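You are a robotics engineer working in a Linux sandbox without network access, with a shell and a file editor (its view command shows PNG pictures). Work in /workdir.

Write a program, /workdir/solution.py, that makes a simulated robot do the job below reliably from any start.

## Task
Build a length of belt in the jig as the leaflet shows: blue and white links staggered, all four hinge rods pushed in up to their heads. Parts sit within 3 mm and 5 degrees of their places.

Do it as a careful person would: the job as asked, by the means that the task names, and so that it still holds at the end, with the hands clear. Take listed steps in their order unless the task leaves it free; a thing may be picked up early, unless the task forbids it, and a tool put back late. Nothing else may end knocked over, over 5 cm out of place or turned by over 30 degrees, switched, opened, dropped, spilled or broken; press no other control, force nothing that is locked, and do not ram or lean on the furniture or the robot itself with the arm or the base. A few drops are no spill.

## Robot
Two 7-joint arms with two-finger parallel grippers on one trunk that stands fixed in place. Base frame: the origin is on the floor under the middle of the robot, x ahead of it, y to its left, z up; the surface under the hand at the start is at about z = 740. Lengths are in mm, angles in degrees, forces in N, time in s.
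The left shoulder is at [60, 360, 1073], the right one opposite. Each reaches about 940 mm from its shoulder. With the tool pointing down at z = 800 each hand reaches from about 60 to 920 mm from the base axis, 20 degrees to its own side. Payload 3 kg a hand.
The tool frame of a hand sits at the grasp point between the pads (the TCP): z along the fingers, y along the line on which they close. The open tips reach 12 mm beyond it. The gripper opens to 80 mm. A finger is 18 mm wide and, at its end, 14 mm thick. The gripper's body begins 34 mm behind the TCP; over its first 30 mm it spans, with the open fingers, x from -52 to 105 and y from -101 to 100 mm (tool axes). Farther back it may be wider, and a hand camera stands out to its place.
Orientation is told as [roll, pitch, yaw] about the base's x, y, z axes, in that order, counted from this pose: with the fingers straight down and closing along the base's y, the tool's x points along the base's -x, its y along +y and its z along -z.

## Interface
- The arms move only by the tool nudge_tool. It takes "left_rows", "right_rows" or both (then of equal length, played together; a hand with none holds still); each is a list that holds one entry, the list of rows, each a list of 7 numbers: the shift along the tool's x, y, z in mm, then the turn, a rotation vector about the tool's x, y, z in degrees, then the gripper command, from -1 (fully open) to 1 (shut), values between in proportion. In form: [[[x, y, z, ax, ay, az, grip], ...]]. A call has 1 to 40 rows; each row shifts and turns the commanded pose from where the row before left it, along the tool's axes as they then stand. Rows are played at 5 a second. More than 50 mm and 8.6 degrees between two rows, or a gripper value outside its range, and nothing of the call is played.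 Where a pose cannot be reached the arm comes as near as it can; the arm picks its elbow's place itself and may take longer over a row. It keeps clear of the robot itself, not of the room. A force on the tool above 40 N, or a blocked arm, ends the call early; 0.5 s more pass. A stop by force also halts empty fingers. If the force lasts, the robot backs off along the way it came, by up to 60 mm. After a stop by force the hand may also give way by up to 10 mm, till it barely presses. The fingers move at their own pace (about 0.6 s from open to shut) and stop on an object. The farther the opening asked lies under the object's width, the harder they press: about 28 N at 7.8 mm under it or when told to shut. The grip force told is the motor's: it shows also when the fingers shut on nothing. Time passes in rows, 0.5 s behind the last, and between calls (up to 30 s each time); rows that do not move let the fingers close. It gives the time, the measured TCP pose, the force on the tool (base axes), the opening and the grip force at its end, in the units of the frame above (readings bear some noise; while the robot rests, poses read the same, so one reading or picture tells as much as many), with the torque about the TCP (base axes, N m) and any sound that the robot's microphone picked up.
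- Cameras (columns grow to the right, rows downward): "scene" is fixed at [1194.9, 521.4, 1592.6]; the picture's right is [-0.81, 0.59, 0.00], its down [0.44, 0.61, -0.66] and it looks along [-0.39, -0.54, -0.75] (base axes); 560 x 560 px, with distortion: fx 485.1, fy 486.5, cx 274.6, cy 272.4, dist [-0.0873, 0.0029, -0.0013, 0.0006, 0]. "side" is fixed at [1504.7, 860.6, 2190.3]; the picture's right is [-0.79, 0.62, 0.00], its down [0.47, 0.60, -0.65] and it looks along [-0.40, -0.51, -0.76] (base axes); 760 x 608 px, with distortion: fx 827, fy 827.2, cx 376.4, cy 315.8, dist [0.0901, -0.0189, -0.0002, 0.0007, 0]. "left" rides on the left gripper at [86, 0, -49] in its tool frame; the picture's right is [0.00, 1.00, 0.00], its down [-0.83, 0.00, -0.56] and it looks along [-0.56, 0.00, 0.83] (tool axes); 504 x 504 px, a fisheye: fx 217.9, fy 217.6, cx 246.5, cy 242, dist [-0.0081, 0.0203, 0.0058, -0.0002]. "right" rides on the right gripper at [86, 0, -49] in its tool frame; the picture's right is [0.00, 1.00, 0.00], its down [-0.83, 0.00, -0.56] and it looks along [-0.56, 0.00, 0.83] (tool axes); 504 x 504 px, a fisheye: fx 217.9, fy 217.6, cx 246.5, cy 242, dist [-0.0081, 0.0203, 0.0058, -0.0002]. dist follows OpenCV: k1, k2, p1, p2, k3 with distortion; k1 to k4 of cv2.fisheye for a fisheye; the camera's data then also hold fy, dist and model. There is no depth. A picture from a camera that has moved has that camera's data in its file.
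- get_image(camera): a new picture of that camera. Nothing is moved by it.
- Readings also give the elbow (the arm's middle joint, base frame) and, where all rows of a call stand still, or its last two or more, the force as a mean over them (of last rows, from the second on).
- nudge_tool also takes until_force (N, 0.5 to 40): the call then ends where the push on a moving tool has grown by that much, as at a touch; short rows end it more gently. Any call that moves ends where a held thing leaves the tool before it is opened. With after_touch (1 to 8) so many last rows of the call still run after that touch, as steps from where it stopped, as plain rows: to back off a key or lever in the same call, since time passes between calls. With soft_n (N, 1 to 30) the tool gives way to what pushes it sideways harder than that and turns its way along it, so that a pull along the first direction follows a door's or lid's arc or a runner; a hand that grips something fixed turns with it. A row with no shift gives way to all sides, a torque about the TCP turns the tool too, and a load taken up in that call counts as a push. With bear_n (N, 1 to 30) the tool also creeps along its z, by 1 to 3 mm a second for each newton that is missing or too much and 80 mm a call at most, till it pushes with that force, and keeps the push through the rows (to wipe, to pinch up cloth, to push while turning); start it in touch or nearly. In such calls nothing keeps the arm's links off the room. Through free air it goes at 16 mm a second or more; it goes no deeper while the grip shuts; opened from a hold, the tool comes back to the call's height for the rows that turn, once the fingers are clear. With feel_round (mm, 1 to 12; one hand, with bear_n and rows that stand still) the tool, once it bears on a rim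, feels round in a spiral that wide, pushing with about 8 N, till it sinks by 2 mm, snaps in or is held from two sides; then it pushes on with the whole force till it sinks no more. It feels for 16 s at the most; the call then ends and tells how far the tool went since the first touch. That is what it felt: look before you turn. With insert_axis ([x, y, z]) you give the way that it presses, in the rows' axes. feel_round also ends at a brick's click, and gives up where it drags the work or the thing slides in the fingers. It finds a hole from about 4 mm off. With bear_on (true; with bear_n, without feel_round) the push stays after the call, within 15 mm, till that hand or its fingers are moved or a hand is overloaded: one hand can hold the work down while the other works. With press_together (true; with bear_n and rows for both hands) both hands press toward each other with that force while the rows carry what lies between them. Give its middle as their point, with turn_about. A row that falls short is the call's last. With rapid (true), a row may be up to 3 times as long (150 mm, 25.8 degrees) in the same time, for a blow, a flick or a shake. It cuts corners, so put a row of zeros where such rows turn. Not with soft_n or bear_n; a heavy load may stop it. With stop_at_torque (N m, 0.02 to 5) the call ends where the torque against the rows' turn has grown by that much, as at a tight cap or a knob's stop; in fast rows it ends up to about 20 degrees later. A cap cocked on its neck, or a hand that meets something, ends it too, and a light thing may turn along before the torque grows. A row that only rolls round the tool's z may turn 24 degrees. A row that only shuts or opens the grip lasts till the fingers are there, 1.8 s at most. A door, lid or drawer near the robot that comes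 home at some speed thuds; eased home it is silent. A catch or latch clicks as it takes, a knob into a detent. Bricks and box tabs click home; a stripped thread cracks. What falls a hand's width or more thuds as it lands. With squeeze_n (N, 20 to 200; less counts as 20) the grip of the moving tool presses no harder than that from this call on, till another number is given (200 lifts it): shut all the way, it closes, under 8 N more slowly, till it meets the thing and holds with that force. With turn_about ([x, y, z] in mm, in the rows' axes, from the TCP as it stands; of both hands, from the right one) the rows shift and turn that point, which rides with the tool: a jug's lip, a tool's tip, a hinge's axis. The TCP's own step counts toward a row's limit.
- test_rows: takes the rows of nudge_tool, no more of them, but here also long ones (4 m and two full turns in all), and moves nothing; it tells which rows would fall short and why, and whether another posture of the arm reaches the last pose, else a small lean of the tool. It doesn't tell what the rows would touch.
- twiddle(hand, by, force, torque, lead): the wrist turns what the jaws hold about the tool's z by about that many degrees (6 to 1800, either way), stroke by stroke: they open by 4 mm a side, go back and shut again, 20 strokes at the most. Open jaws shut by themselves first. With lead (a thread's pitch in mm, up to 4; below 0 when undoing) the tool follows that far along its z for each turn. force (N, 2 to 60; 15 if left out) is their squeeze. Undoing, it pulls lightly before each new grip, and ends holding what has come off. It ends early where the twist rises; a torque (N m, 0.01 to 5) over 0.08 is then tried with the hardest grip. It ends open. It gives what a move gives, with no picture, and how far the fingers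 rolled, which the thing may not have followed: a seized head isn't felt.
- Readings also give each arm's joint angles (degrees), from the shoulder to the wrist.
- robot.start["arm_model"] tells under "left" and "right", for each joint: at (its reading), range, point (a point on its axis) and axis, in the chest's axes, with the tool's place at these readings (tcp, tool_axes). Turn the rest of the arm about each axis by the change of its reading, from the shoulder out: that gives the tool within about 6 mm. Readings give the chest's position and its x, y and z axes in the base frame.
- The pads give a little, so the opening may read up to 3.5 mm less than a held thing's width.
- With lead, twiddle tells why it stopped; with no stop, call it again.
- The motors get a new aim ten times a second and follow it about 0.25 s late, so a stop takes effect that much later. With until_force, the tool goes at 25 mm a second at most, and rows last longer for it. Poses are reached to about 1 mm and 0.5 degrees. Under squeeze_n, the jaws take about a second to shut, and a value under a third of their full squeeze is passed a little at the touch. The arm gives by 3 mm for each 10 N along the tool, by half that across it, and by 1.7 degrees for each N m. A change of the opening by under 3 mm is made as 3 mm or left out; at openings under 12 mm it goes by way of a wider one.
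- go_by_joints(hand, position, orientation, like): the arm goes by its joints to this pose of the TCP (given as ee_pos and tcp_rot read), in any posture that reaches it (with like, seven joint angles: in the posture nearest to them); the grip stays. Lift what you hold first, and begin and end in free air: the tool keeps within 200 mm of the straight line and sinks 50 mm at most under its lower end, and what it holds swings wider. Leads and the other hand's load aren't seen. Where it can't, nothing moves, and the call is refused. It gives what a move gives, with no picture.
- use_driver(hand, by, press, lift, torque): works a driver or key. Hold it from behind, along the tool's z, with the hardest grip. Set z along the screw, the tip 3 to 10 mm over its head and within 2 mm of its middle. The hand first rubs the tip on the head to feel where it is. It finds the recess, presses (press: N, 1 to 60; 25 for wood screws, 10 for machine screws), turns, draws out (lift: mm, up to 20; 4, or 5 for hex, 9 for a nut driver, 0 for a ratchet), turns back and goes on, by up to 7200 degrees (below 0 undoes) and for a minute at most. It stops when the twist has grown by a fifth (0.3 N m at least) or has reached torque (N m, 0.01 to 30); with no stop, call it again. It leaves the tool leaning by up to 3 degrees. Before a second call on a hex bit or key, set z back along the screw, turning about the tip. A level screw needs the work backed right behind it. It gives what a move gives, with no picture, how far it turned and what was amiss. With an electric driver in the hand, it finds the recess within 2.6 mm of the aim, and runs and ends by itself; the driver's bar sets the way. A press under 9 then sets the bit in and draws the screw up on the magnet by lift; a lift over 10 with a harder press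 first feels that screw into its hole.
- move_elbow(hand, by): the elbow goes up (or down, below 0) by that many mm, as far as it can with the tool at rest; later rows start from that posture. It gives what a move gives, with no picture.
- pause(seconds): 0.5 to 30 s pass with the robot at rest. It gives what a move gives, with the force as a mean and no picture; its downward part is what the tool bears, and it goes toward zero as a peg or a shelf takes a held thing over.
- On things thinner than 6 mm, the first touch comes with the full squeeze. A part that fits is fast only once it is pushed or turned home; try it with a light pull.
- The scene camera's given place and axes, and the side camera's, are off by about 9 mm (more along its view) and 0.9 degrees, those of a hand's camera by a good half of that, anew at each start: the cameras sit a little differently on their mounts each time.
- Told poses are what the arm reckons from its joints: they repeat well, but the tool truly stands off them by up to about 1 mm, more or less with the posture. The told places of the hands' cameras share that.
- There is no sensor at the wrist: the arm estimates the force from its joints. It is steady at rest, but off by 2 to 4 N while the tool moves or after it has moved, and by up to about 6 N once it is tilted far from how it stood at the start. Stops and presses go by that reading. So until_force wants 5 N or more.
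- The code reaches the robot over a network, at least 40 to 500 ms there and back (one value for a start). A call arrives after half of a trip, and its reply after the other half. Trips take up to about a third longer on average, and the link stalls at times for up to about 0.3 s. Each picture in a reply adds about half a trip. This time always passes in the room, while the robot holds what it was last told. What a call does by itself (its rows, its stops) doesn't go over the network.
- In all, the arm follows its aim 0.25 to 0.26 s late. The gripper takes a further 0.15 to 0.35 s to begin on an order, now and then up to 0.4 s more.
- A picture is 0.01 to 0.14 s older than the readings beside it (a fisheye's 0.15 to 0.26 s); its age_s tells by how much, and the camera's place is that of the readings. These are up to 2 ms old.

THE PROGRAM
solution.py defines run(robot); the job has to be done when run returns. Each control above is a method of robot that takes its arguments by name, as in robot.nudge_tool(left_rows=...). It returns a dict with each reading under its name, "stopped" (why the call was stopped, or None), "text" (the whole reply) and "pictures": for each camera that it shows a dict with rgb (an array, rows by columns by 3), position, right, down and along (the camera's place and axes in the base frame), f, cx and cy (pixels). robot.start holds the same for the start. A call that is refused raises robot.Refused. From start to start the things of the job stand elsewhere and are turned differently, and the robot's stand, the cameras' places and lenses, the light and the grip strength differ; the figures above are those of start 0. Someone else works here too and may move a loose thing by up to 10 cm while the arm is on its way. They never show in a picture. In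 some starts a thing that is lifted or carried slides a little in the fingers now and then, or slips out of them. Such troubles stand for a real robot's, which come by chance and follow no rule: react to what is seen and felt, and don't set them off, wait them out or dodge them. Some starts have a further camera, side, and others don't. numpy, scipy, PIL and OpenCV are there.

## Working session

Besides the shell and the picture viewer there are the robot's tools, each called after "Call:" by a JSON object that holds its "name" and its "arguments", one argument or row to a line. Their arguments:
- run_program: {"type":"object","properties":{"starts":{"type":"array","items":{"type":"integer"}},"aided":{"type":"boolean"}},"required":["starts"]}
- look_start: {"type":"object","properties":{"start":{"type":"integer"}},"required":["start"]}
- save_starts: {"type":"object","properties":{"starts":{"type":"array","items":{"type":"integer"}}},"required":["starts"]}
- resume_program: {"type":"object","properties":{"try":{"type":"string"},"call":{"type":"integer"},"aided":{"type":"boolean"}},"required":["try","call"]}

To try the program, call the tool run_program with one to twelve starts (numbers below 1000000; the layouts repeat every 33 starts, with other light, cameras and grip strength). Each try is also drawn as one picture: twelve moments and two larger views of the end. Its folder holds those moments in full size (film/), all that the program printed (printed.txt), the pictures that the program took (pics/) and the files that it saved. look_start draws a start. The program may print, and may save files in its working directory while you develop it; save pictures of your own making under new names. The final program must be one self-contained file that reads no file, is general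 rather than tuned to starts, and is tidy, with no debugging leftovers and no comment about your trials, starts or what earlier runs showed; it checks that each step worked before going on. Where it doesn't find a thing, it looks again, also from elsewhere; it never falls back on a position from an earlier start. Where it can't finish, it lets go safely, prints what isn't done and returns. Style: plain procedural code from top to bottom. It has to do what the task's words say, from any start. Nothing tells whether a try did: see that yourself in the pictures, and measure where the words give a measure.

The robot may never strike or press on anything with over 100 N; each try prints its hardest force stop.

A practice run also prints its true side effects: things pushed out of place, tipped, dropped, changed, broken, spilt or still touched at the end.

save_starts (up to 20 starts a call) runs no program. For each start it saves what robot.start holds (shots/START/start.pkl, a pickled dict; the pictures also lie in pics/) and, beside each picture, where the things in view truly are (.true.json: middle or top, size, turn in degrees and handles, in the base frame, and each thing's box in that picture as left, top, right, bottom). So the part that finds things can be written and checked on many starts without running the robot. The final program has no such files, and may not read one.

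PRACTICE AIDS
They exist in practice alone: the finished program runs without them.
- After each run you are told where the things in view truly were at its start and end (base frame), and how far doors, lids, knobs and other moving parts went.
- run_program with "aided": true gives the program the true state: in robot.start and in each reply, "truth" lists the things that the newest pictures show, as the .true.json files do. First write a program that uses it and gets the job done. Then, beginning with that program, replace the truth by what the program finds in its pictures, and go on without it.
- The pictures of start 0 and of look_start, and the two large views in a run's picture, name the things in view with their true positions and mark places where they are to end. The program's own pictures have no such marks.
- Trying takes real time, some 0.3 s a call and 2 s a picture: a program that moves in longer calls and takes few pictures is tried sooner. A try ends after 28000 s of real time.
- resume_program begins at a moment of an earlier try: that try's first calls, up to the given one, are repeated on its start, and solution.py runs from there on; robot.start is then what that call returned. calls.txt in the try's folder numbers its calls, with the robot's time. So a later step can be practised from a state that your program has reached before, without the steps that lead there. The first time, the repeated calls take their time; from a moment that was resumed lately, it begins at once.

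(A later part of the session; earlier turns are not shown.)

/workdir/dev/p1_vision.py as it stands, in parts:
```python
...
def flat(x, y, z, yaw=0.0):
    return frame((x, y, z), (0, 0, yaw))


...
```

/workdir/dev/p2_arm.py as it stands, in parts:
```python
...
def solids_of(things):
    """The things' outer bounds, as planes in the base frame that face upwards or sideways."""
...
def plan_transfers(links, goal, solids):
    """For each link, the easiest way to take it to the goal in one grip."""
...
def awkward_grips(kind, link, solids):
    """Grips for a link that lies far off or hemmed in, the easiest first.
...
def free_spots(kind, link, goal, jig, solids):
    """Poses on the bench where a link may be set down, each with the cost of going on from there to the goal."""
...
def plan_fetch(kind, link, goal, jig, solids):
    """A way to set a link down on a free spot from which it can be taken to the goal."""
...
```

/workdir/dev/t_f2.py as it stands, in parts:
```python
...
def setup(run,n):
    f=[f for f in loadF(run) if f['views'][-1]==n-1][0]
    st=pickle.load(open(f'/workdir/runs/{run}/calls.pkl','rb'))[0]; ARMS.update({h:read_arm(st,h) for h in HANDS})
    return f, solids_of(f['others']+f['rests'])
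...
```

```bash
cd /workdir/dev && cat p3_robot.py
```

```text
# ---------------------------------------------------------------- moving the hands

LOW_THINGS = np.array([[0, 0, 1, -TABLE - 28]])     # a part may lie anywhere on the bench
TALL_THINGS = np.array([[0, 0, 1, -TABLE - 270]])   # and the leaflet may stand anywhere, till it is found


def measured(cell, hand):
    pose = frame(cell.reading[hand + "_ee_pos"])
    pose[:3, :3] = Rotation.from_euler("xyz", cell.reading[hand + "_tcp_rot"], degrees=True).as_matrix()
    return pose @ DOWN


def apart(a, b):
    """The distance between two poses; a degree counts as a millimetre."""
    return max(norm(a[:3, 3] - b[:3, 3]), norm(turn_of(inv(a) @ b)))


def play(cell, hand, poses, still=2, **limits):
    """Takes the hand through the poses, one a row; tells whether nothing stopped it."""
    poses = np.array([cell.aim[hand], *poses])
    rows = [[*step[:3, 3], *turn_of(step)] for step in inv(poses[:-1]) @ poses[1:]] + [[0] * 6] * still
    rows = [[float(value) for value in row] + [1 - cell.opening[hand] / 40] for row in rows]
    for first in range(0, len(rows), 40):
        cell.reading = cell.robot.nudge_tool(**{hand + "_rows": [rows[first:first + 40]]}, **limits)
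        if cell.reading["stopped"] or "out of reach" in cell.reading["text"]:  #DBG
            log(cell, hand, "STOP", (cell.reading["stopped"] or "out of reach")[:70], measured(cell, hand)[:3, 3], poses[-1][:3, 3], cell.reading[hand + "_wrist_force"])  #DBG
        if cell.reading["stopped"]:
            cell.aim[hand] = measured(cell, hand)
            return False
    fell_short = "out of reach" in cell.reading["text"] and apart(poses[-1], measured(cell, hand)) > 3
    cell.aim[hand] = measured(cell, hand) if fell_short else poses[-1]
    return True


def line(cell, hand, goal, step):
    change = inv(cell.aim[hand]) @ goal
    shift, turn = change[:3, 3], turn_of(change)
    count = int(max(norm(shift) / step, norm(turn) / min(step, 6))) + 1
    return [cell.aim[hand] @ frame(shift * k / count, turn * k / count) for k in range(1, count + 1)]


def move(cell, hand, goal, step=15, still=2):
    return play(cell, hand, line(cell, hand, goal, step), still)


def rise(cell, hand, height):
    return move(cell, hand, raised(cell.aim[hand], height), 8, 0)


def creep(cell, hand, goal, force=8, step=3):
    """A slow, straight move that ends at a touch; gives the distance that is left."""
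    play(cell, hand, line(cell, hand, goal, step), 1, until_force=force)
    return norm(goal[:3, 3] - measured(cell, hand)[:3, 3])


def settle(cell, hand, goal, tolerance=0.3):
    """Brings the measured pose onto the goal, against the friction of the joints; tells whether it came close."""
    going = move(cell, hand, goal)
    for repeat in range(5):
        error = inv(measured(cell, hand)) @ goal
        if not (going and tolerance < apart(error, frame()) < 8):
            break
        going = move(cell, hand, cell.aim[hand] @ frame(0.8 * error[:3, 3], 0.8 * turn_of(error)), still=1)
    log(cell, hand, "settled", repeat, measured(cell, hand)[:3, 3] - goal[:3, 3], turn_of(measured(cell, hand) @ inv(goal)), "aim", cell.aim[hand][:3, 3] - goal[:3, 3])  #DBG
    close = going and apart(measured(cell, hand), goal) < 1.5
    cell.aim[hand] = goal if close else measured(cell, hand)
    return close


def set_fingers(cell, hand, opening):
    """Opens or shuts the fingers; gives the opening that they come to."""
    cell.opening[hand] = opening
    play(cell, hand, [], 4)
    return cell.reading[hand + "_opening"]


def holding(cell, hand):
    return cell.opening[hand] == 0 and cell.reading[hand + "_opening"] > 2.5


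def fixtures(cell):
    """What stays where it is: the jig, the leaflet, the belt so far, the rods in it and the rod rest."""
    belt = [(LINK_PLACES[k][0], cell.jig @ flat(*LINK_PLACES[k][1:], 0)) for k in cell.laid]
    rods = [("rod", cell.jig @ flat(ROD_HOME + gap, y, 7)) for y, gap in cell.gaps.items()]
    return [("jig", cell.jig), ("leaflet", cell.leaflet)] + belt + rods + cell.rests


def obstacles(cell, but=None):
    if cell.leaflet is None:
        return [TALL_THINGS]
    return solids_of(fixtures(cell) + [(part.kind, part.pose) for part in cell.loose if part is not but])


def follow(cell, hand, poses, angles, solids, carried):
    """Goes along a route by the joints, in strides as long as are clear; tells whether nothing stopped it."""
    here = 0
    while here < len(poses) - 1:
        for there in range(min(here + 16, len(poses) - 1), here, -1):
            if lift_needed(hand, np.linspace(angles[here], angles[there], 3 * (there - here)), solids, carried).max() < 2:
                break
        turns = Rotation.from_matrix((poses[there] @ DOWN)[:3, :3]).as_euler("xyz", degrees=True)
        try:
            cell.reading = cell.robot.go_by_joints(hand=hand, position=poses[there, :3, 3].tolist(),
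                                                   orientation=turns.tolist(), like=angles[there].tolist())
            cell.aim[hand] = measured(cell, hand) if cell.reading["stopped"] else poses[there]
            log(cell, hand, "  stride", here, there, len(poses) - 1, measured(cell, hand)[:3, 3] - poses[there, :3, 3], np.array(cell.reading[hand + "_joint angles"]) - angles[there], ("STOP " + cell.reading["stopped"][:70]) if cell.reading["stopped"] else "")  #DBG
        except cell.robot.Refused:
            import sys; log(cell, hand, "  REFUSED", here, there, poses[there, :3, 3], angles[there], str(sys.exc_info()[1])[:160])  #DBG
            play(cell, hand, [*line(cell, hand, poses[here], 15), *poses[here + 1:there + 1]], 0)
        if cell.reading["stopped"]:
            return False
        here = there
    return True


def travel(cell, hand, goal, work=(), part=None):
    """Brings the hand to the goal, or as low over it as is clear; tells whether nothing stopped it.

    The other hand makes way, and the elbow is set for the poses of the work with the part.
    """
    other = HANDS[hand == "left"]
    if apart(goal, parking(hand)) > 1:
        park(cell, other)
    half, held = cell.opening[hand] / 2 + 17, part if holding(cell, hand) else None
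    carried = [box(-10, 10, -half, half, -10, 12)] + ([place(inv(held.grip), UNDERSIDES[held.kind])] if held else [])
    solids = obstacles(cell, held) + [LOW_THINGS]
    swing = min(SWINGS, key=lambda swing: effort(hand, work or [goal], obstacles(cell, part), [swing]).max())
    ends = np.array([cell.reading[hand + "_joint angles"], joints_for(hand, goal[None], swing)[0][0]])
    lift = max(lift_needed(hand, ends, solids, carried)[1], 0)
    for berth in (16, 8, 0):
        if lift_needed(hand, ends, widened(solids, berth)[:2], carried).max() < 50:
            break
    solids = widened(solids, berth)
    poses, angles = route(hand, station(hand, cell.aim[hand], ends[0]), station(hand, goal, ends[1]), solids, carried)
    log(cell, hand, "travel", goal[:3, 3], yaw_of(goal), "rows", len(poses), "top", poses[:, 2, 3].max(), "swing", swing, "lift", lift, "berth", berth)  #DBG
    return (move(cell, hand, poses[0], 12, 0) and follow(cell, hand, poses, angles, solids, carried)
            and move(cell, hand, raised(goal, min(lift, poses[-1, 2, 3] - goal[2, 3]))))


def parking(hand):
    return tool_at(430, 500 * SIDE[hand], TABLE + 330, -15 * SIDE[hand])


def park(cell, hand):
    for repeat in range(3):
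        if apart(cell.aim[hand], parking(hand)) > 20:
            travel(cell, hand, parking(hand))


# ---------------------------------------------------------------- looking

OVERVIEWS = [(500, 290, 0), (770, 230, 0), (420, 180, -100), (640, 450, 0), (700, 170, -130), (400, 480, 60)]


def camera_pose(picture):
    pose = frame(picture["position"])
    pose[:3, :3] = Rotation.from_matrix(np.array([picture[key] for key in ("right", "down", "along")]).T).as_matrix()
    return pose


def view_of(cell, hand, picture):
    tool = measured(cell, hand)
    return dict(picture, image=picture["rgb"].astype(np.float32), hand=hand, tool=tool, eye=tool @ cell.mount[hand],
                gripper=gripper_planes(cell.reading[hand + "_opening"]), fields={})


def look(cell, hand):
    view = view_of(cell, hand, cell.robot.get_image(camera=hand)["pictures"][hand])
    keep(cell, view)  #DBG
    return view


def vantage(cell, hand, point, height, twist):
    """A pose within reach from which the hand's camera sees the point from about this height."""
    yaw, towards = heading_of(hand, point) + SIDE[hand] * twist, np.r_[unit((shoulder_of(hand) - point)[:2]), 0]
    choices = list(itertools.product((0, 20, -20, 40, -40), (0, 15), (0, 25, 50, 80, 120, 180), (0, 50, 120, 200)))
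    poses = np.array([tool_at(*(point + back * towards + (0, 0, up)), yaw + turn, pitch)
                      for turn, pitch, back, up in choices]) @ frame((0.65 * height - 86, 0, 49 - height))
    angles, misses = joints_for(hand, poses, 0)
    costs = np.minimum(strain(hand, angles, misses), 500) + misses + abs(np.array(choices)) @ (0.5, 0.5, 0.6, 1)
    costs += 4 * np.maximum(lift_needed(hand, angles, obstacles(cell), [box(-10, 10, -57, 57, 0, 12)]) + 30, 0)
    return poses[costs.argmin()]


def look_at(cell, hand, point, height, twist=-40):
    cell.opening[hand] = 80
    travel(cell, hand, vantage(cell, hand, point, height, twist))
    return look(cell, hand)


def overview(cell, hand, x, y, yaw):
    """A picture from high over the bench, where nothing is in the hand's way."""
    cell.opening[hand] = 80
    travel(cell, hand, tool_at(x, SIDE[hand] * y, TABLE + 325, SIDE[hand] * yaw))
    return look(cell, hand)


def screens(cell, but=None):
    """The fixed things that may hide a part."""
    return [(kind, pose) for kind, pose in fixtures(cell) if kind in SHAPES and (but is None or apart(pose, but) > 10)]


def jig_in(cell, view, others=()):
    """The jig's pose as this picture shows it, if it shows enough of it; else its known pose."""
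    others = screens(cell, cell.jig) + list(others)
    pose, quality = max((fit([view], "jig", raised(cell.jig, height), (2, 2, 1.5, 0.2, 0.2, 0.4), others)
                         for height in (0, -1.5, 1.5)), key=lambda entry: entry[1])
    mark(cell, view, "jig", pose)  #DBG
    log(cell, view["hand"], "  jig", (inv(cell.jig) @ pose)[:3, 3], turn_of(inv(cell.jig) @ pose), quality)  #DBG
    return pose if quality > 0.4 else cell.jig


def calibrate(cell, views, doubt):
    """Finds how the cameras sit on the hands and where the jig is, from pictures of the jig."""
    sightings, others, freedom = [], [("leaflet", cell.leaflet)], (5, 5, 5, 1, 1, 2)
    for view in views:
        pose, quality = max((best_fit([view], "jig", [raised(cell.jig, height)], 1.5 * doubt, others, freedom)
                             for height in np.linspace(-doubt, doubt, 9)), key=lambda entry: entry[1])
        pose, quality = fit([view], "jig", pose, freedom, others)
        log(cell, view["hand"], "sighting", pose[:3, 3], quality)  #DBG
        if quality > 0.4 and in_sight(view, place(pose, SHAPES["jig"]["points"]), others).mean() > 0.6:
            sightings.append((view, inv(view["eye"]) @ pose))

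    def unpack(values):
        mounts = {hand: cell.told_mount[hand] @ frame(*change)
                  for hand, change in zip(HANDS, values[:12].reshape(2, 2, 3))}
        return mounts, flat(values[12], values[13], TABLE + JIG_HEIGHT, values[14])

    def errors(values):
        mounts, jig = unpack(values)
        terms = [values[:12] / np.tile((5, 5, 5, 0.5, 0.5, 0.5), 2)]
        for view, seen in sightings:
            miss, far = inv(jig) @ view["tool"] @ mounts[view["hand"]] @ seen, (norm(seen[:3, 3]) / 300) ** 2
            terms += [miss[:3, 3] / (0.4 + 0.5 * far), turn_of(miss) / (0.12 + 0.12 * far)]
        return np.concatenate(terms)

    solution = least_squares(errors, np.r_[np.zeros(12), cell.jig[:2, 3], yaw_of(cell.jig)], loss="soft_l1")
    cell.mount, cell.jig = unpack(solution.x)
    log(cell, "", "calibrated", solution.x, "rms", np.sqrt(np.mean(solution.fun[12:] ** 2)))  #DBG
    for view in views:
        view["eye"] = view["tool"] @ cell.mount[view["hand"]]


def overlaps(a, b):
    """Whether two finds take up the same room, so that only one of them can be real."""
    cores = [place(part.pose, [(-x, 0, 0) for x in range(0, 160, 10)] if part.kind == "rod" else
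                   [(x, 0, 7) for x in np.linspace(-1, 1, 7) * (12.5 * CELLS[part.kind] - 15)]) for part in (a, b)]
    return norm((cores[0][:, None] - cores[1])[..., :2], axis=2).min() < (14 if "rod" in (a.kind, b.kind) else 32)


def lacking(cell):
    """The kinds of part of which fewer are known than are still needed."""
    needed = [kind for k, (kind, _, _) in enumerate(LINK_PLACES) if k not in cell.laid]
    needed += ["rod" for y in HINGES if y not in cell.gaps]
    known = [part.kind for part in cell.loose]
    return [kind for kind in ("blue", "rod", "white") if known.count(kind) < needed.count(kind)]


def take_stock(cell, views):
    """Adds the lacking parts that these pictures show on the bench to those that are known."""
    for kind in lacking(cell):
        finds, others = [], screens(cell)
        for view in views:
            found = find_rods(view, others) if kind == "rod" else find_links(view, kind, TABLE, others)
            finds += [(quality - norm(pose[:3, 3] - view["eye"][:3, 3]) / 2000, pose) for pose, quality in found]
        for score, pose in sorted(finds, key=lambda find: -find[0]):
            part = SimpleNamespace(kind=kind, pose=pose, score=score, misses=0)
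            doubted = [other for other in cell.doubted if other.kind == kind and apart(other.pose, pose) < 10]
            if (kind in lacking(cell) and not doubted and not any(overlaps(part, known) for known in cell.loose)
                    and room_at(solids_of(fixtures(cell)[:2]), pose[:3, 3] + (0, 0, 3)) > 3):
                cell.loose.append(part)
                log(cell, "", "found", kind, pose[:3, 3], yaw_of(pose), score)  #DBG


def survey(cell, overviews=OVERVIEWS):
    """Looks over the bench, from one place after another, till no part is lacking."""
    for first, hand in itertools.product(range(0, len(overviews), 2), HANDS):
        for x, y, yaw in overviews[first:first + 2]:
            if lacking(cell):
                take_stock(cell, [overview(cell, hand, x, y, yaw)])


def get_bearings(cell):
    """Finds the jig and the leaflet, calibrates the cameras and finds the parts; tells whether the jig was found."""
    views = [view_of(cell, hand, cell.reading["pictures"][hand]) for hand in HANDS]
    for first in range(0, len(OVERVIEWS), 2):
        views += [overview(cell, hand, *spot) for hand in HANDS for spot in OVERVIEWS[first:first + 2]]
        jig, quality = find_jig(views)
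        if quality > 0.4:
            break
    else:
        return False
    cell.jig = flat(*jig[:2, 3], TABLE + JIG_HEIGHT, yaw_of(jig))
    cell.leaflet, score = find_leaflet(views, cell.jig)
    log(cell, "", "jig", jig[:3, 3], yaw_of(jig), quality, "leaflet", cell.leaflet[:3, 3], yaw_of(cell.leaflet), score)  #DBG
    close = [look_at(cell, hand, cell.jig[:3, 3], 150, twist) for hand in HANDS[::-1] for twist in (60, -40, -140)]
    for doubt in (16, 4):
        calibrate(cell, views + close, doubt)
    cell.leaflet, score = find_leaflet(views, cell.jig)
    log(cell, "", "leaflet", cell.leaflet[:3, 3], yaw_of(cell.leaflet), score)  #DBG
    take_stock(cell, views[2:] + close[1::3])
    survey(cell, OVERVIEWS[2:])
    cell.rests = [("rest", part.pose) for part in cell.loose if part.kind == "rod" and on_rest(part.pose)]
    return True
```

```bash
cd /workdir/dev && cat p4_task.py; cat p9_debug.py h_drop.py t_fal.py t_f2.py
```

```text
# ---------------------------------------------------------------- handling the parts

GRIP_WIDTHS = {"blue": (3.5, 9), "white": (3.5, 9), "rod": (9, 13.5)}   # what the fingers read on a rib or a head


def forget(cell, part):
    cell.loose = [other for other in cell.loose if other is not part]


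def surroundings(cell, but=None):
    return screens(cell) + [(part.kind, part.pose) for part in cell.loose if part is not but]


def look_about(cell, hand, kind, middle):
    """Looks for a lacking part near this point from three sides: on the bench, then on top of the other things."""
    views = []
    for twist in (-40, -130, 50):
        if kind in lacking(cell):
            views.append(look_at(cell, hand, np.r_[middle[:2], TABLE + 15], 190, twist))
            take_stock(cell, views[-1:])
    if kind in lacking(cell):
        others = surroundings(cell)
        solids = [place(pose, corners) for name, pose in others if name != "leaflet"
                  for corners in SHAPES[name]["solids"]]
        ground = relief(solids + [place(pose, BOUNDS["rest"]) for _, pose in cell.rests])
        pose, quality = find_fallen(views, kind, middle, ground, others)
        FALLEN.append(dict(views=[view["number"] for view in views], kind=kind, middle=middle, others=others, rests=cell.rests, call=len(CALLS), found=(pose, quality)))  #DBG
        log(cell, hand, "FALLEN", kind, quality, *([] if pose is None else [pose[:3, 3], yaw_of(pose), tilt_of(pose)]))  #DBG
        if quality > 0.45:
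            cell.loose.append(SimpleNamespace(kind=kind, pose=pose, score=quality, misses=0))


def find_again(cell, hand, part):
    """Looks for a part that is not where it was: nearby, then all over the bench."""
    log(cell, hand, "FIND AGAIN", part.kind, part.pose[:3, 3])  #DBG
    forget(cell, part)
    look_about(cell, hand, part.kind, place(part.pose, BOUNDS[part.kind].mean(0)))
    survey(cell)


def close_fit(cell, view, part):
    """The pose of a loose part in a close picture, and the quality of the fit."""
    others, rod = surroundings(cell, part), part.kind == "rod"
    poses = [part.pose @ flat(0, 0, 0, turn) for turn in (0, -4, 4, -8, 8)]
    if rod:
        poses += [pose @ flat(8 - ROD_TIP, 0, 0, 180) for pose in poses]
    radius = 12 if rod else 6 if part.pose[2, 3] > TABLE + 3 else 28
    level = best_fit([view], part.kind, poses, radius, others, ROLLING if rod else LEVEL)
    aslant = fit([view], part.kind, level[0], TUMBLING if rod else LOOSE, others)
    mark(cell, view, part.kind, (aslant if level[1] < min(0.55, aslant[1] - 0.1) else level)[0])  #DBG
    log(cell, view["hand"], "close", part.kind, level[0][:3, 3], yaw_of(level[0]), "moved", apart(level[0], part.pose), level[1], "aslant", (inv(level[0]) @ aslant[0])[:3, 3], turn_of(inv(level[0]) @ aslant[0]), aslant[1])  #DBG
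    return aslant if level[1] < min(0.55, aslant[1] - 0.1) else level


def let_go(cell, hand, opening):
    set_fingers(cell, hand, opening)
    rise(cell, hand, 45)


def pick_up(cell, part, plan):
    """Looks at the part from just above it and grips it; tells whether the hand holds it."""
    hand = plan.hand
    cell.opening[hand] = max(plan.opening, 44)
    part.misses += 1
    if not travel(cell, hand, raised(plan.start @ plan.grip, 45), [plan.start @ plan.grip], part):
        return False
    pose, quality = close_fit(cell, look(cell, hand), part)
    if quality < 0.5 or part.misses > 4:
        cell.doubted.append(part)
        find_again(cell, hand, part)
        return False
    start, shifted, part.pose = pose @ inv(part.pose) @ plan.start, apart(pose, part.pose), pose
    if shifted > 10:
        return False
    cell.opening[hand] = plan.opening
    settle(cell, hand, start @ flat(0, 0, 19) @ plan.grip, 0.7)
    left = creep(cell, hand, start @ plan.grip)
    log(cell, hand, "down", left, measured(cell, hand)[:3, 3] - (start @ plan.grip)[:3, 3])  #DBG
    if left < 3.5 and GRIP_WIDTHS[part.kind][0] < set_fingers(cell, hand, 0) < GRIP_WIDTHS[part.kind][1]:
        log(cell, hand, "gripped", cell.reading[hand + "_opening"], cell.reading[hand + "_grasp_force"], cell.reading[hand + "_wrist_force"])  #DBG
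        part.grip, part.misses = plan.hold, 0
        return True
    log(cell, hand, "MISSED", cell.reading[hand + "_opening"])  #DBG
    MISSED.append(start @ plan.grip)
    let_go(cell, hand, plan.opening)
    return False


def carry(cell, hand, part, goal, work):
    """Carries the held part to the goal, or as low over it as is clear; tells whether it got there."""
    for repeat in range(3):
        if holding(cell, hand):
            if travel(cell, hand, goal @ part.grip, [pose @ part.grip for pose in work], part):
                return holding(cell, hand)
            set_fingers(cell, hand, 0)
    return False


def see_in_hand(cell, view, part):
    """Measures how the part sits in the fingers, for it may have slid; tells whether it is seen there."""
    pose = view["tool"] @ inv(part.grip)
    if part.kind == "rod":
        view = dict(view, gripper=gripper_planes(18))
        poses = [tipped_as_seen(view, pose @ flat(0, 0, up)) for up in (0, -3, -6, 3)]
        near = fit([view], "rod", poses[0], (1, 1, 1, 0.01, 0.01, 0.7))
        far = near if near[1] > 0.45 else best_fit([view], "rod", poses, 9, (), (2, 1, 2, 0.01, 0.01, 0.7), 4)
    else:
        poses = [pose @ frame((0, 0, rib), (0, tip, 0)) @ flat(0, 0, -21)
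                 for rib in (21, 17) for tip in range(-24, 25, 4)]
        near = fit([view], part.kind, pose, (3, 1.5, 2, 1.5, 3, 1.5))
        far = near if near[1] > 0.6 else best_fit([view], part.kind, poses, 14, (), LOOSE, 5)
    found, quality = far if far[1] > near[1] + 0.1 else near
    if part.kind == "rod":
        found = tipped_as_seen(view, found)
    mark(cell, view, part.kind, found)  #DBG
    log(cell, view["hand"], "in hand", part.kind, (inv(pose) @ found)[:3, 3], turn_of(inv(pose) @ found), near[1], far[1])  #DBG
    if quality > 0.35:
        part.grip = inv(found) @ view["tool"]
    return quality > 0.35 and holding(cell, view["hand"])


def set_down(cell, hand, part, spot):
    """Sets the held part down on this spot; where it has got elsewhere, it is looked for."""
    if carry(cell, hand, part, raised(spot, 36), [spot]):
        see_in_hand(cell, look(cell, hand), part)
        settle(cell, hand, raised(spot, 12) @ part.grip, 1)
    if holding(cell, hand):
        creep(cell, hand, raised(cell.aim[hand], (spot @ part.grip)[2, 3] - 1 - cell.aim[hand][2, 3]))
    part.pose = measured(cell, hand) @ inv(part.grip)
    placed = holding(cell, hand) and apart(part.pose, spot) < 4
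    log(cell, hand, "set down" if placed else "LOST", part.kind, part.pose[:3, 3], place(inv(cell.jig), part.pose[:3, 3]))  #DBG
    let_go(cell, hand, 30)
    if placed:
        part.pose = spot
    else:
        find_again(cell, hand, part)


# ---------------------------------------------------------------- the links

def lay_link(cell, hand, part, end):
    """Lowers the held link into the jig, steering by the link and the jig in one picture; tells whether it is in."""
    if not carry(cell, hand, part, raised(end, 36), [end]):
        return False
    blocked = 0
    for attempt in range(7):
        view = look(cell, hand)
        if blocked == 2 or not see_in_hand(cell, view, part):
            break
        jig = jig_in(cell, view, [(part.kind, view["tool"] @ inv(part.grip))])
        goal = jig @ inv(cell.jig) @ end @ part.grip
        off = apart(view["tool"], raised(goal, 18))
        if off > 6:
            move(cell, hand, raised(goal, max(view["tool"][2, 3] - goal[2, 3], 18)), still=0)
            if creep(cell, hand, raised(goal, 18), 12, 5) > 5:
                break
        if settle(cell, hand, raised(goal, 18)) and off < 2:
            creep(cell, hand, raised(goal, -0.3), 7, 2)
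            log(cell, hand, "lowered", measured(cell, hand)[:3, 3] - goal[:3, 3], cell.reading[hand + "_wrist_force"])  #DBG
            if holding(cell, hand) and measured(cell, hand)[2, 3] - goal[2, 3] < 2:
                cell.opening[hand] = 16
                move(cell, hand, raised(cell.aim[hand], 0.9), still=4)      # so that the fingers don't drag the link
                rise(cell, hand, 45)
                return True
            blocked += 1
            move(cell, hand, raised(goal, 18), 5)
    return False


def seated(cell, view, jig, k):
    """Whether the picture shows a link lying properly in place k."""
    kind, x, y = LINK_PLACES[k]
    goal = jig @ flat(x, y, 0)
    pose, quality = fit([view], kind, goal, (2, 2, 2, 2, 2, 2), screens(cell, goal))
    error = inv(goal) @ pose
    mark(cell, view, kind, pose)  #DBG
    log(cell, view["hand"], "SEAT", k, error[:3, 3], turn_of(error), quality)  #DBG
    return quality > 0.45 and norm(error[:3, 3]) < 2.8 and norm(turn_of(error)) < 4


def check_links(cell, hand, places, twists):
    """Looks at laid links from one side after another; one that is not seen in its place counts as loose again."""
    for twist in twists:
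        if places:
            middle = place(cell.jig, [(*LINK_PLACES[k][1:], 14) for k in places]).mean(0)
            view = look_at(cell, hand, middle, 130, twist) if twist else look(cell, hand)
            jig = jig_in(cell, view)
            places = [k for k in places if not seated(cell, view, jig, k)]
    for k in places:
        cell.laid.remove(k)
        kind, x, y = LINK_PLACES[k]
        find_again(cell, hand, SimpleNamespace(kind=kind, pose=cell.jig @ flat(x, y, 0)))


def choose_link(cell, k):
    """The link to handle next and its plan; one that lies awkwardly is first brought to a better spot."""
    kind, x, y = LINK_PLACES[k]
    goal, solids = cell.jig @ flat(x, y, 0), obstacles(cell)
    links = [part for part in cell.loose if part.kind in CELLS]
    fallen = [part for part in links if part.pose[2, 3] > TABLE + 3]
    for part in fallen or links:
        if fallen and part.kind != kind or plan_transfers([part.pose], part.pose, solids)[0].cost > 140:
            plan = plan_fetch(part.kind, part.pose, cell.jig, cell.jig, obstacles(cell, part))
            if plan.cost < np.inf:
                return part, plan
    links = [part for part in fallen or links if part.kind == kind]
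    *plans, ideal = plan_transfers([part.pose for part in links] + [goal], goal, solids)
    for part, plan in sorted(zip(links, plans), key=lambda pair: pair[1].cost + 5 * pair[0].misses - 20 * pair[0].score):
        if plan.cost > ideal.cost + 50:
            plan = cheapest([plan, plan_fetch(kind, part.pose, goal, cell.jig, obstacles(cell, part))])
        if plan.cost < np.inf:
            return part, plan
    return None, None


def lay_next_link(cell):
    """One go at the first empty place; tells whether there was a link to try."""
    k = min(set(range(len(LINK_PLACES))) - set(cell.laid))
    part, plan = choose_link(cell, k)
    if part is None:
        return False
    hand = plan.hand
    log(cell, hand, "PLAN", k, part.kind, part.pose[:3, 3], "cost", plan.cost, turn_of(plan.grip @ DOWN), plan.grip[0, 3], "to", plan.end[:3, 3])  #DBG
    if not pick_up(cell, part, plan):
        return True
    if plan.end[2, 3] < TABLE + JIG_HEIGHT / 2:
        set_down(cell, hand, part, plan.end)
    elif lay_link(cell, hand, part, plan.end):
        forget(cell, part)
        cell.laid.append(k)
        check_links(cell, hand, [k], (None, -40, -130))
        if len(cell.laid) == len(LINK_PLACES):
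            check_links(cell, hand, list(cell.laid), (-40, -130, 50))
    else:
        solids, link = obstacles(cell, part), measured(cell, hand) @ inv(part.grip)
        spots = free_spots(part.kind, link, plan.end, cell.jig, solids)
        set_down(cell, hand, part, best_spot(hand, measured(cell, hand), part.grip, spots, solids)[0])
    return True


# ---------------------------------------------------------------- the rods

# Where a rod's tip butts against a knuckle, the rod is tried again, turned by these angles about its head.
PECKS = [(0, 0), (0, 0), (-1, 0), (1, 0), (0, 1), (0, -1), (-1, 1), (-1, -1), (1, 1), (1, -1), (-2, 0), (2, 0)]


def line_up(cell, hand, part, hinge):
    """Sets the held rod on the hinge line, its tip just before the belt; gives that line as the camera sees it."""
    for repeat in range(5):
        view = look(cell, hand)
        if not see_in_hand(cell, view, part):
            return None
        seen = jig_in(cell, view) @ inv(cell.jig) @ hinge
        tip = place(inv(seen) @ view["tool"] @ inv(part.grip), (-ROD_TIP, 0, 0))
        log(cell, hand, "tip", tip)  #DBG
        if tip[0] > 8:
            move(cell, hand, seen @ flat(ROD_TIP + tip[0], 0, 0) @ part.grip, still=0)
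        settle(cell, hand, seen @ flat(ROD_TIP, 0, 0) @ part.grip, 0.4)
        if norm(tip) < 2:
            break
    return seen


def inside_belt(view, part):
    """Whether the far half of the held rod is out of sight, as it is in the hinge but not on top of the belt."""
    return shaft_seen(view, view["tool"] @ inv(part.grip), [flat(x, 0, 0) for x in range(-150, -110, 4)]).mean() < 0


def thread_rod(cell, hand, part, hinge):
    """Feeds the held rod more than half-way into the hinge; gives how far it then sticks out, or None."""
    if not carry(cell, hand, part, hinge @ flat(ROD_TIP + 18, 0, 0), [hinge @ flat(x, 0, 0) for x in THREADING]):
        return None
    gap, seen = ROD_TIP, hinge
    for peck in PECKS:
        if gap == ROD_TIP:
            seen = line_up(cell, hand, part, hinge)
        if seen is None or not holding(cell, hand):
            break
        grip = frame(turn=(0, *peck)) @ part.grip
        settle(cell, hand, seen @ flat(gap, 0, 0) @ grip, 0.4)
        gap = LET_GO + creep(cell, hand, seen @ flat(LET_GO, 0, 0) @ grip, 9, 2.5)
        log(cell, hand, "threading", peck, gap, (inv(seen) @ measured(cell, hand) @ inv(grip))[:3, 3], cell.reading[hand + "_wrist_force"])  #DBG
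        far_enough = gap < LET_GO + 20 and holding(cell, hand)
        if far_enough and inside_belt(look(cell, hand), part):
            return gap
        log(cell, hand, "NOT IN", far_enough)  #DBG
        gap = ROD_TIP if far_enough or gap > ROD_TIP - 20 else gap + 12
        move(cell, hand, seen @ flat(gap, 0, 0) @ grip, 4)
    if holding(cell, hand) and gap < ROD_TIP:
        move(cell, hand, seen @ flat(ROD_TIP, 0, 0) @ part.grip, 5)
    return None


def measure_rod(cell, hand, y):
    """Looks how far the rod at this hinge sticks out, and notes it; tells whether there is one."""
    head = place(cell.jig, (ROD_HOME + cell.gaps.pop(y, 60), y, 7))
    for twist in (None, -40, -130, 50):
        view = look_at(cell, hand, head, 120, twist) if twist else look(cell, hand)
        hinge = jig_in(cell, view) @ flat(ROD_HOME, y, 7)
        poses = [hinge @ frame((gap, 0, -sag * (gap + 50) / 57), (0, sag, 0))
                 for gap in np.arange(-4, ROD_TIP - 15, 3) for sag in (0, 1.5)[:1 + (gap > 40)]]
        pose, quality = best_fit([view], "rod", poses, 1, screens(cell), (5, 1, 1, 0.01, 0.5, 0.5), 5)
        mark(cell, view, "rod", pose)  #DBG
        log(cell, hand, "ROD GAP", y, (inv(hinge) @ pose)[:3, 3], quality)  #DBG
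        if quality > 0.45:
            cell.gaps[y] = (inv(hinge) @ pose)[0, 3]
            return True
    return False


def start_rod(cell, y):
    """One go at putting a rod into this hinge; tells whether there was a rod to try."""
    hinge = cell.jig @ flat(ROD_HOME, y, 7)
    plan = plan_rod([part for part in cell.loose if part.kind == "rod"], hinge, obstacles(cell))
    if plan.cost == np.inf:
        return False
    hand, part, cell.last_hand = plan.hand, plan.part, plan.hand
    log(cell, hand, "PLAN ROD", y, part.pose[:3, 3], plan.cost, "roll", turn_of(inv(hinge) @ plan.end)[0], turn_of(HALF_TURN @ plan.grip @ DOWN))  #DBG
    if not pick_up(cell, part, plan):
        return True
    gap = thread_rod(cell, hand, part, plan.end)
    if gap is None and holding(cell, hand):
        set_down(cell, hand, part, part.pose)
        return True
    part.pose = measured(cell, hand) @ inv(part.grip)
    forget(cell, part)
    set_fingers(cell, hand, 24)
    if gap is None:
        rise(cell, hand, 45)
        if not (abs(place(inv(hinge), part.pose[:3, 3]))[1:].max() < 5 and measure_rod(cell, hand, y)):
            find_again(cell, hand, part)
    else:
        move(cell, hand, frame(25 * hinge[:3, 0]) @ cell.aim[hand], 8)
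        cell.gaps[y] = gap
    return True


def push_rod(cell, y):
    """Pushes on the head of the rod in this hinge with the shut fingers; tells whether there was a way to try."""
    hinge, first, last = cell.jig @ flat(ROD_HOME, y, 7), cell.gaps[y] + 12, -2.5 - 2 * min(cell.strokes[y], 2)
    choices = list(itertools.product((5, 14, 22, 30), ROLLS, (180, 0)))
    plan = plan_stroke(hinge, first, last, head_push, choices, obstacles(cell), cell.last_hand)
    if plan.cost == np.inf:
        return False
    hand, behind, home = plan.hand, hinge @ flat(first, 0, 0) @ plan.grip, hinge @ flat(last, 0, 0) @ plan.grip
    cell.opening[hand], cell.last_hand = 0, hand
    if travel(cell, hand, behind, [behind, home]):
        settle(cell, hand, behind, 0.7)
        cell.gaps[y] = max(last + creep(cell, hand, home, 10 + 2 * cell.strokes[y], 2), 0)
        log(cell, hand, "pushed", (inv(hinge) @ measured(cell, hand) @ inv(plan.grip))[:3, 3], cell.reading[hand + "_wrist_force"])  #DBG
        move(cell, hand, frame(15 * hinge[:3, 0]) @ cell.aim[hand], 5, 0)
        rise(cell, hand, 45)
    return True


def draw_rod_back(cell, y):
    """Draws a rod that has jammed back by its head, so that the links settle; tells whether there was a way to try."""
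    hinge, first = cell.jig @ flat(ROD_HOME, y, 7), max(cell.gaps[y], 15)
    choices = list(itertools.product((8, 14, 22), ROLLS, [4]))
    plan = plan_stroke(hinge, first, max(LET_GO, first + 20), head_grip, choices, obstacles(cell), cell.last_hand)
    if plan.cost == np.inf:
        return False
    hand, (start, end) = plan.hand, (hinge @ flat(x, 0, 0) @ plan.grip for x in (first, max(LET_GO, first + 20)))
    cell.opening[hand], cell.last_hand = 24, hand
    if travel(cell, hand, raised(start, 25), [start, end]):
        if creep(cell, hand, start) < 3:
            set_fingers(cell, hand, 0)
            cell.gaps[y] += max(LET_GO - first, 20) - creep(cell, hand, end, 25)
            log(cell, hand, "DRAWN", cell.gaps[y], cell.reading[hand + "_opening"])  #DBG
        let_go(cell, hand, 24)
    return True


def finish_rod(cell, y):
    """One stroke on the rod in this hinge, then a look at it; tells whether there was a way to try."""
    jammed = cell.strokes[y] % 3 == 2 and cell.gaps[y] > 3
    if cell.strokes[y] == 7 or not (draw_rod_back(cell, y) if jammed else push_rod(cell, y)):
        return False
    cell.strokes[y] += 1
    for other in HINGES if len(cell.gaps) == len(HINGES) else [y]:
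        head = cell.jig @ flat(ROD_HOME + cell.gaps[other], other, 7)
        if not measure_rod(cell, cell.last_hand, other):
            find_again(cell, cell.last_hand, SimpleNamespace(kind="rod", pose=head))
    return True


# ---------------------------------------------------------------- the job

def open_hinges(cell):
    return [y for y in HINGES if cell.gaps.get(y, ROD_TIP) > 1]


def try_next_step(cell):
    """One go at the first of the leaflet's steps that is not done; tells whether there was a way to try it."""
    if len(cell.laid) < len(LINK_PLACES):
        return lay_next_link(cell)
    y = open_hinges(cell)[0]
    return finish_rod(cell, y) if y in cell.gaps else start_rod(cell, y)


def build_belt(cell):
    """Works through the steps; one that didn't work comes up again, and when it is stuck it surveys the bench anew."""
    surveys = 0
    for attempt in range(60):
        if not open_hinges(cell) or surveys > 3:
            return
        if not try_next_step(cell):
            cell.loose, cell.doubted, surveys = [], [], surveys + 1
            survey(cell)
            for kind in lacking(cell):
                look_about(cell, HANDS[surveys % 2], kind, cell.jig[:3, 3])


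def stand_clear(cell):
    """Lowers and lets go of whatever a hand still holds, and parks both hands."""
    for hand in HANDS:
        if holding(cell, hand):
            creep(cell, hand, raised(cell.aim[hand], TABLE + 13 - cell.aim[hand][2, 3]))
            let_go(cell, hand, 30)
    for hand in HANDS:
        park(cell, hand)


def run(robot):
    ARMS.update({hand: read_arm(robot.start, hand) for hand in HANDS})
    cell = SimpleNamespace(robot=robot, reading=robot.start, opening=dict.fromkeys(HANDS, 80), last_hand=HANDS[0],
                           jig=None, leaflet=None, rests=[], loose=[], doubted=[], laid=[], gaps={},
                           strokes=dict.fromkeys(HINGES, 0))
    cell.aim = {hand: measured(cell, hand) for hand in HANDS}
    cell.told_mount = {hand: inv(cell.aim[hand]) @ camera_pose(robot.start["pictures"][hand]) for hand in HANDS}
    cell.mount = dict(cell.told_mount)
    try:
        if get_bearings(cell):
            build_belt(cell)
        else:
            print("Not done: the jig was not found.")
    except robot.Refused as refusal:
        print("Given up, for the robot refused a move:", refusal)
    stand_clear(cell)
    for k, (kind, _, _) in enumerate(LINK_PLACES):
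        if k not in cell.laid:
            print(f"Not done: the {kind} link of row {k // 2 + 1} is not in its place.")
    for y in open_hinges(cell):
        print(f"Not done: the rod behind row {HINGES.index(y) + 1} is not pushed home.")


import pickle, time, traceback
KEPT = []
T0 = time.time()
LOG = open("log.txt", "w") if __name__ != "offline" else None
CALLS = []
FALLEN = []


class Spy:
    def __init__(self, robot):
        self.inner, self.start, self.Refused = robot, robot.start, robot.Refused

    def __getattr__(self, name):
        def call(**arguments):
            reply = getattr(self.inner, name)(**arguments)
            CALLS.append((name, arguments, {k: v for k, v in reply.items() if k != "pictures"}))
            for text in reply["text"].split("\n"):
                if any(word in text for word in ("leant", "thud", "blocked", "left the", "sound", "click", "knock")):
                    print(f"{reply['clock']:.0f}s call {len(CALLS)} NOTE", text[:200], file=LOG, flush=True)
            return reply
        return call


def log(cell, hand, *items):
    def show(v):
        if isinstance(v, (float, np.floating)): return f"{v:.2f}"
        if isinstance(v, np.ndarray): return "[" + " ".join(f"{x:.1f}" for x in v.ravel()) + "]"
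        return str(v)
    print(f"{cell.reading['clock']:.0f}s c{len(CALLS)} #{len(KEPT)} {hand[:1]}", *map(show, items), file=LOG, flush=True)


def keep(cell, view):
    view["number"] = len(KEPT)
    KEPT.append(dict({k: v for k, v in view.items() if k not in ("image", "fields")}, marks=[], laid=list(cell.laid), jig=cell.jig, leaflet=cell.leaflet, clock=cell.reading["clock"]))


def mark(cell, view, kind, pose):
    KEPT[view["number"]]["marks"].append((kind, pose))


inner_run = run


def run(robot):
    try:
        inner_run(Spy(robot))
    finally:
        print("real time", round(time.time() - T0), "cpu", round(time.process_time()))
        pickle.dump(FALLEN, open("fallen.pkl", "wb"))
        pickle.dump(KEPT, open("views.pkl", "wb"))
        pickle.dump(({k: v for k, v in robot.start.items() if k != "pictures"}, CALLS), open("calls.pkl", "wb"))


# test hook: lets parts fall near or on the jig
RNG = np.random.default_rng(0)
DROPPED = set()
real_lay, real_thread, real_bearings = lay_link, thread_rod, get_bearings


def get_bearings(cell):
    global RNG
    RNG = np.random.default_rng(int(abs(cell.reading["left_ee_pos"][0] * 1000 + cell.reading["pictures"]["left"]["rgb"].sum() % 997)))
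    return real_bearings(cell)


def let_fall(cell, hand, part, end, box_):
    for t in range(200):
        goal = end @ flat(0, 0, 0, RNG.uniform(-40, 40))
        goal[:3, 3] = place(cell.jig, (RNG.uniform(*box_[:2]), RNG.uniform(*box_[2:]), 36 + 7 * (part.kind == "rod")))
        if effort(hand, [goal @ part.grip], obstacles(cell, part))[0] < 60:
            break
    if carry(cell, hand, part, goal, [goal]):
        log(cell, hand, "TESTDROP", part.kind, place(inv(cell.jig), goal[:3, 3]))
        set_fingers(cell, hand, 30)
        rise(cell, hand, 25)
        set_fingers(cell, hand, 0)


def lay_link(cell, hand, part, end):
    k = len(cell.laid)
    if k in (1, 3, 4, 6, 7) and k not in DROPPED:
        DROPPED.add(k)
        let_fall(cell, hand, part, end, (-100, 100, -100, 100))
    return real_lay(cell, hand, part, end)


def thread_rod(cell, hand, part, hinge):
    k = 10 + len(cell.gaps)
    if k in (10, 12, 13) and k not in DROPPED:
        DROPPED.add(k)
        let_fall(cell, hand, part, hinge, (60, 200, -70, 70))
    return real_thread(cell, hand, part, hinge)
from show import *
exec(open("p2_arm.py").read())
def loadF(run):
    K=load(run); F=pickle.load(open(f'/workdir/runs/{run}/fallen.pkl','rb')); C=pickle.load(open(f'/workdir/runs/{run}/calls.pkl','rb'))[1]
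    for f in F:
        f['V']=[K[n] for n in f['views']]; f['run']=run
        T={}
        for c in C[max(0,f['call']-14):f['call']]:
            if c[0]=='get_image':
                for t in c[2].get('truth',[]): T[(t['name'],tuple(t['centre']))]=t
        name={'blue':'long belt link','white':'short belt link','rod':'hinge rod'}[f['kind']]
        mid=lambda k,p: place(p,(-74,0,0) if k=='rod' else (0,0,14))
        known=[mid(k,p) for k,p in f['others'] if k==f['kind']]
        f['true']=[t for t in T.values() if t['name']==name and not any(norm(m-t['centre'])<6 for m in known)]
    return F
if __name__=='__main__':
    ims=[]
    for a in sys.argv[1:]:
        run,n=a.split(':'); f=[f for f in loadF(run) if f['views'][-1]==int(n)-1][0]
        print(a,f['kind'],f['middle'].round(),[(t['centre'],t['yaw'],t['tilt']) for t in f['true']])
        c=np.array(f['true'][0]['centre']) if f['true'] else f['middle']
        for v in f['V']: ims.append(crop(draw(v,[(f['kind'],f['found'][0])] if f['found'][1]>.45 else [],2),v,2,c,100))
    mont(ims,3 if len(ims)<7 else 6,'/workdir/v/s.png')
from t_fal import *
def setup(run,n):
    f=[f for f in loadF(run) if f['views'][-1]==n-1][0]
    st=pickle.load(open(f'/workdir/runs/{run}/calls.pkl','rb'))[0]; ARMS.update({h:read_arm(st,h) for h in HANDS})
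    return f, solids_of(f['others']+f['rests'])
if __name__=='__main__':
    f,S=setup('018_start157',64); P=f['found'][0]; print(turn_of(inv(flat(0,0,0,yaw_of(P)))@P), place(inv(f['others'][0][1]),P[:3,3]), place(inv(f['others'][0][1]),f['others'][1][1][:3,3]))
    for h in HANDS:
      for st in (P,P@HALF_TURN):
        for roll in (0,10,-10,20,-20):
            g=rib_grip(0,0,0,roll); T=st@g; q,m=joints_for(h,T[None],0)
            print(h,roll,'tilt %.0f'%(180-tilt_of(T)),'strain',strain(h,q,m).round(),'lift',lift_needed(h,q,S).round(),'leaflet',lift_needed(h,q,S[1:2]).round(),'fingers',room_at(S,place(T,fingers_of(15))).min().round(1))
    print(len(awkward_grips('blue',P,S)))
```

```bash
cd /workdir/runs && ls && grep -n -E "TESTDROP|FALLEN|NOT IN|LOST|MISSED|FIND|PLAN" 018_start157/log.txt | tail -22 | cut -c1-200; tail -5 018_start157/printed.txt
```

```text
003_start4
004_start4
005_start4
006_start33
006_start34
006_start35
007_start4
008_start6
009_start0
009_start6
010_start36
010_start40
010_start41
010_start49
010_start52
010_start60
010_start67
010_start68
011_start0
012_start69
012_start73
012_start76
012_start81
012_start82
012_start85
012_start93
012_start96
013_start102
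013_start104
013_start106
013_start110
013_start112
013_start113
013_start116
013_start119
013_start122
013_start124
013_start126
013_start99
014_start112
015_start112
016_start116
017_start133
017_start134
017_start136
017_start138
017_start140
017_start141
017_start142
017_start144
017_start147
017_start148
017_start149
017_start157
018_start133
018_start138
018_start144
018_start157
238:512s c307 #40 l PLAN 4 blue [547.9 -232.0 740.0] cost 16.73 [0.0 0.0 0.0] 0.00 to [640.9 -5.0 770.0]
248:530s c318 #41 l TESTDROP blue [55.4 -50.8 36.0]
249:534s c321 #41 l LOST blue [711.0 75.3 831.2] [55.2 -51.1 61.2]
250:540s c323 #41 l FIND AGAIN blue [711.0 75.3 831.2]
258:559s c336 #44 l FALLEN blue 0.81 [710.5 75.7 798.0] 65.41 0.15
259:559s c336 #44 l PLAN 4 blue [710.5 75.7 798.0] cost 15.23 [0.0 0.0 0.0] 0.00 to [640.9 -5.0 770.0]
278:605s c367 #48 l PLAN 5 white [799.8 132.1 740.0] cost 21.37 [0.0 0.0 0.0] 0.00 to [640.8 70.0 770.0]
297:643s c398 #52 r PLAN 6 white [813.6 -157.6 740.0] cost 21.24 [0.0 0.0 0.0] 0.00 to [602.9 -30.0 770.0]
312:671s c416 #53 r TESTDROP white [35.5 -5.3 36.0]
313:676s c419 #53 r LOST white [665.3 55.6 831.3] [35.5 -5.5 61.3]
314:682s c421 #53 r FIND AGAIN white [665.3 55.6 831.3]
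322:702s c434 #56 r FALLEN white 0.74 [665.7 55.7 797.6] 121.72 0.36
323:702s c434 #56 l PLAN 6 white [665.7 55.7 797.6] cost 14.63 [0.0 0.0 0.0] 0.00 to [602.9 -30.0 770.0]
345:750s c468 #60 r PLAN 7 blue [739.1 -364.9 740.0] cost 15.13 [0.0 0.0 0.0] 0.00 to [602.8 45.0 770.0]
359:775s c484 #61 r TESTDROP blue [-14.1 57.1 36.0]
360:780s c487 #61 r LOST blue [602.6 6.1 830.8] [-14.0 57.3 60.8]
361:786s c489 #61 r FIND AGAIN blue [602.6 6.1 830.8]
369:804s c502 #64 r FALLEN blue 0.76 [599.4 17.9 788.4] 88.92 20.88
425:948s c589 #79 r FALLEN blue 0.69 [599.5 17.7 788.4] 88.79 21.07
483:1100s c679 #94 l FALLEN blue 0.71 [599.6 16.7 789.1] 88.55 20.80
536:1238s c762 #109 r FALLEN blue 0.71 [599.5 17.6 788.7] 88.83 21.01
594:1389s c852 #124 l FALLEN blue 0.79 [599.3 17.0 788.8] 88.49 20.77
Not done: the rod behind row 1 is not pushed home.
Not done: the rod behind row 2 is not pushed home.
Not done: the rod behind row 3 is not pushed home.
Not done: the rod behind row 4 is not pushed home.
real time 1626 cpu 381
```

```bash
cd /workdir/dev && cat > t_f3.py <<'E'
from t_f2 import *
f,S=setup('018_start157',64); P=f['found'][0]
jig=f['others'][0][1]
print([k for k,_ in f['others']])
goal=jig@flat(25,57,0)
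S2=solids_of(f['others']+f['rests']+[('blue',P)])
for nm,s in (('without',S),('with',S2)):
    pl=plan_transfers([P,goal],goal,s); print(nm,[p.cost for p in pl])
pl=plan_fetch('blue',P,goal,jig,S); print(pl.cost)
pl=awkward_grips('blue',P,S); print(len(pl), [round(p.cost) for p in pl[:5]])
sp=free_spots('blue',P,goal,jig,S); print(len(sp[0]), sp[1].min())
E
python3 t_f3.py; sed -n 362,376p ../runs/018_start157/log.txt | cut -c1-170
```

```text
['jig', 'leaflet', 'blue', 'white', 'white', 'blue', 'blue', 'white', 'white', 'rod', 'rod', 'rod', 'rod']
without [np.float64(23.95758021586562), np.float64(13.938424443650412)]
with [inf, inf]
39.66747741059267
120 [10, 15, 16, 20, 22]
500 27.52295548478733
786s c489 #61 r travel [592.2 -30.0 896.0] 74.01 rows 4 top 904.30 swing 0 lift 0 berth 16
789s c491 #61 r   stride 0 3 3 [0.8 0.3 0.2] [1.2 0.1 -1.2 -0.2 0.6 0.1 -0.4] 
790s c493 #62 r travel [638.6 -4.3 896.0] 164.01 rows 13 top 896.00 swing 0 lift 0 berth 16
794s c495 #62 r   stride 0 12 12 [-0.2 -0.4 -0.1] [-1.3 0.1 1.4 -0.2 -0.8 0.4 0.3] 
795s c497 #63 r travel [566.5 16.4 896.0] -15.99 rows 24 top 896.00 swing 0 lift 0 berth 16
801s c499 #63 r   stride 0 16 23 [0.2 0.0 -0.3] [0.2 0.0 -0.2 -0.0 0.3 -0.1 -0.2] 
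803s c500 #63 r   stride 16 23 23 [-0.2 0.1 0.0] [0.5 -0.0 -0.5 0.1 0.2 -0.0 -0.0] 
804s c502 #64 r FALLEN blue 0.76 [599.4 17.9 788.4] 88.92 20.88
804s c502 #64 r travel [430.0 -500.0 1070.0] 15.00 rows 25 top 1070.00 swing 0 lift 0 berth 16
834s c504 #64 r   stride 0 16 24 [-0.0 -0.0 0.4] [0.4 -0.0 -0.3 -0.2 -0.2 0.3 0.3] 
835s c505 #64 r   stride 16 24 24 [-0.2 -0.2 0.0] [0.0 -0.0 0.0 -0.0 -0.0 0.1 0.2] 
836s c506 #64 l travel [500.0 290.0 1065.0] -0.00 rows 11 top 1070.00 swing 0 lift 0 berth 16
840s c508 #64 l   stride 0 10 10 [0.1 -0.4 0.3] [-0.7 0.2 0.8 -0.2 0.1 0.3 -0.0] 
841s c510 #65  found rod [761.8 350.6 759.0] 106.74 0.65
841s c510 #65  found rod [729.5 341.2 759.0] 106.92 0.63
```

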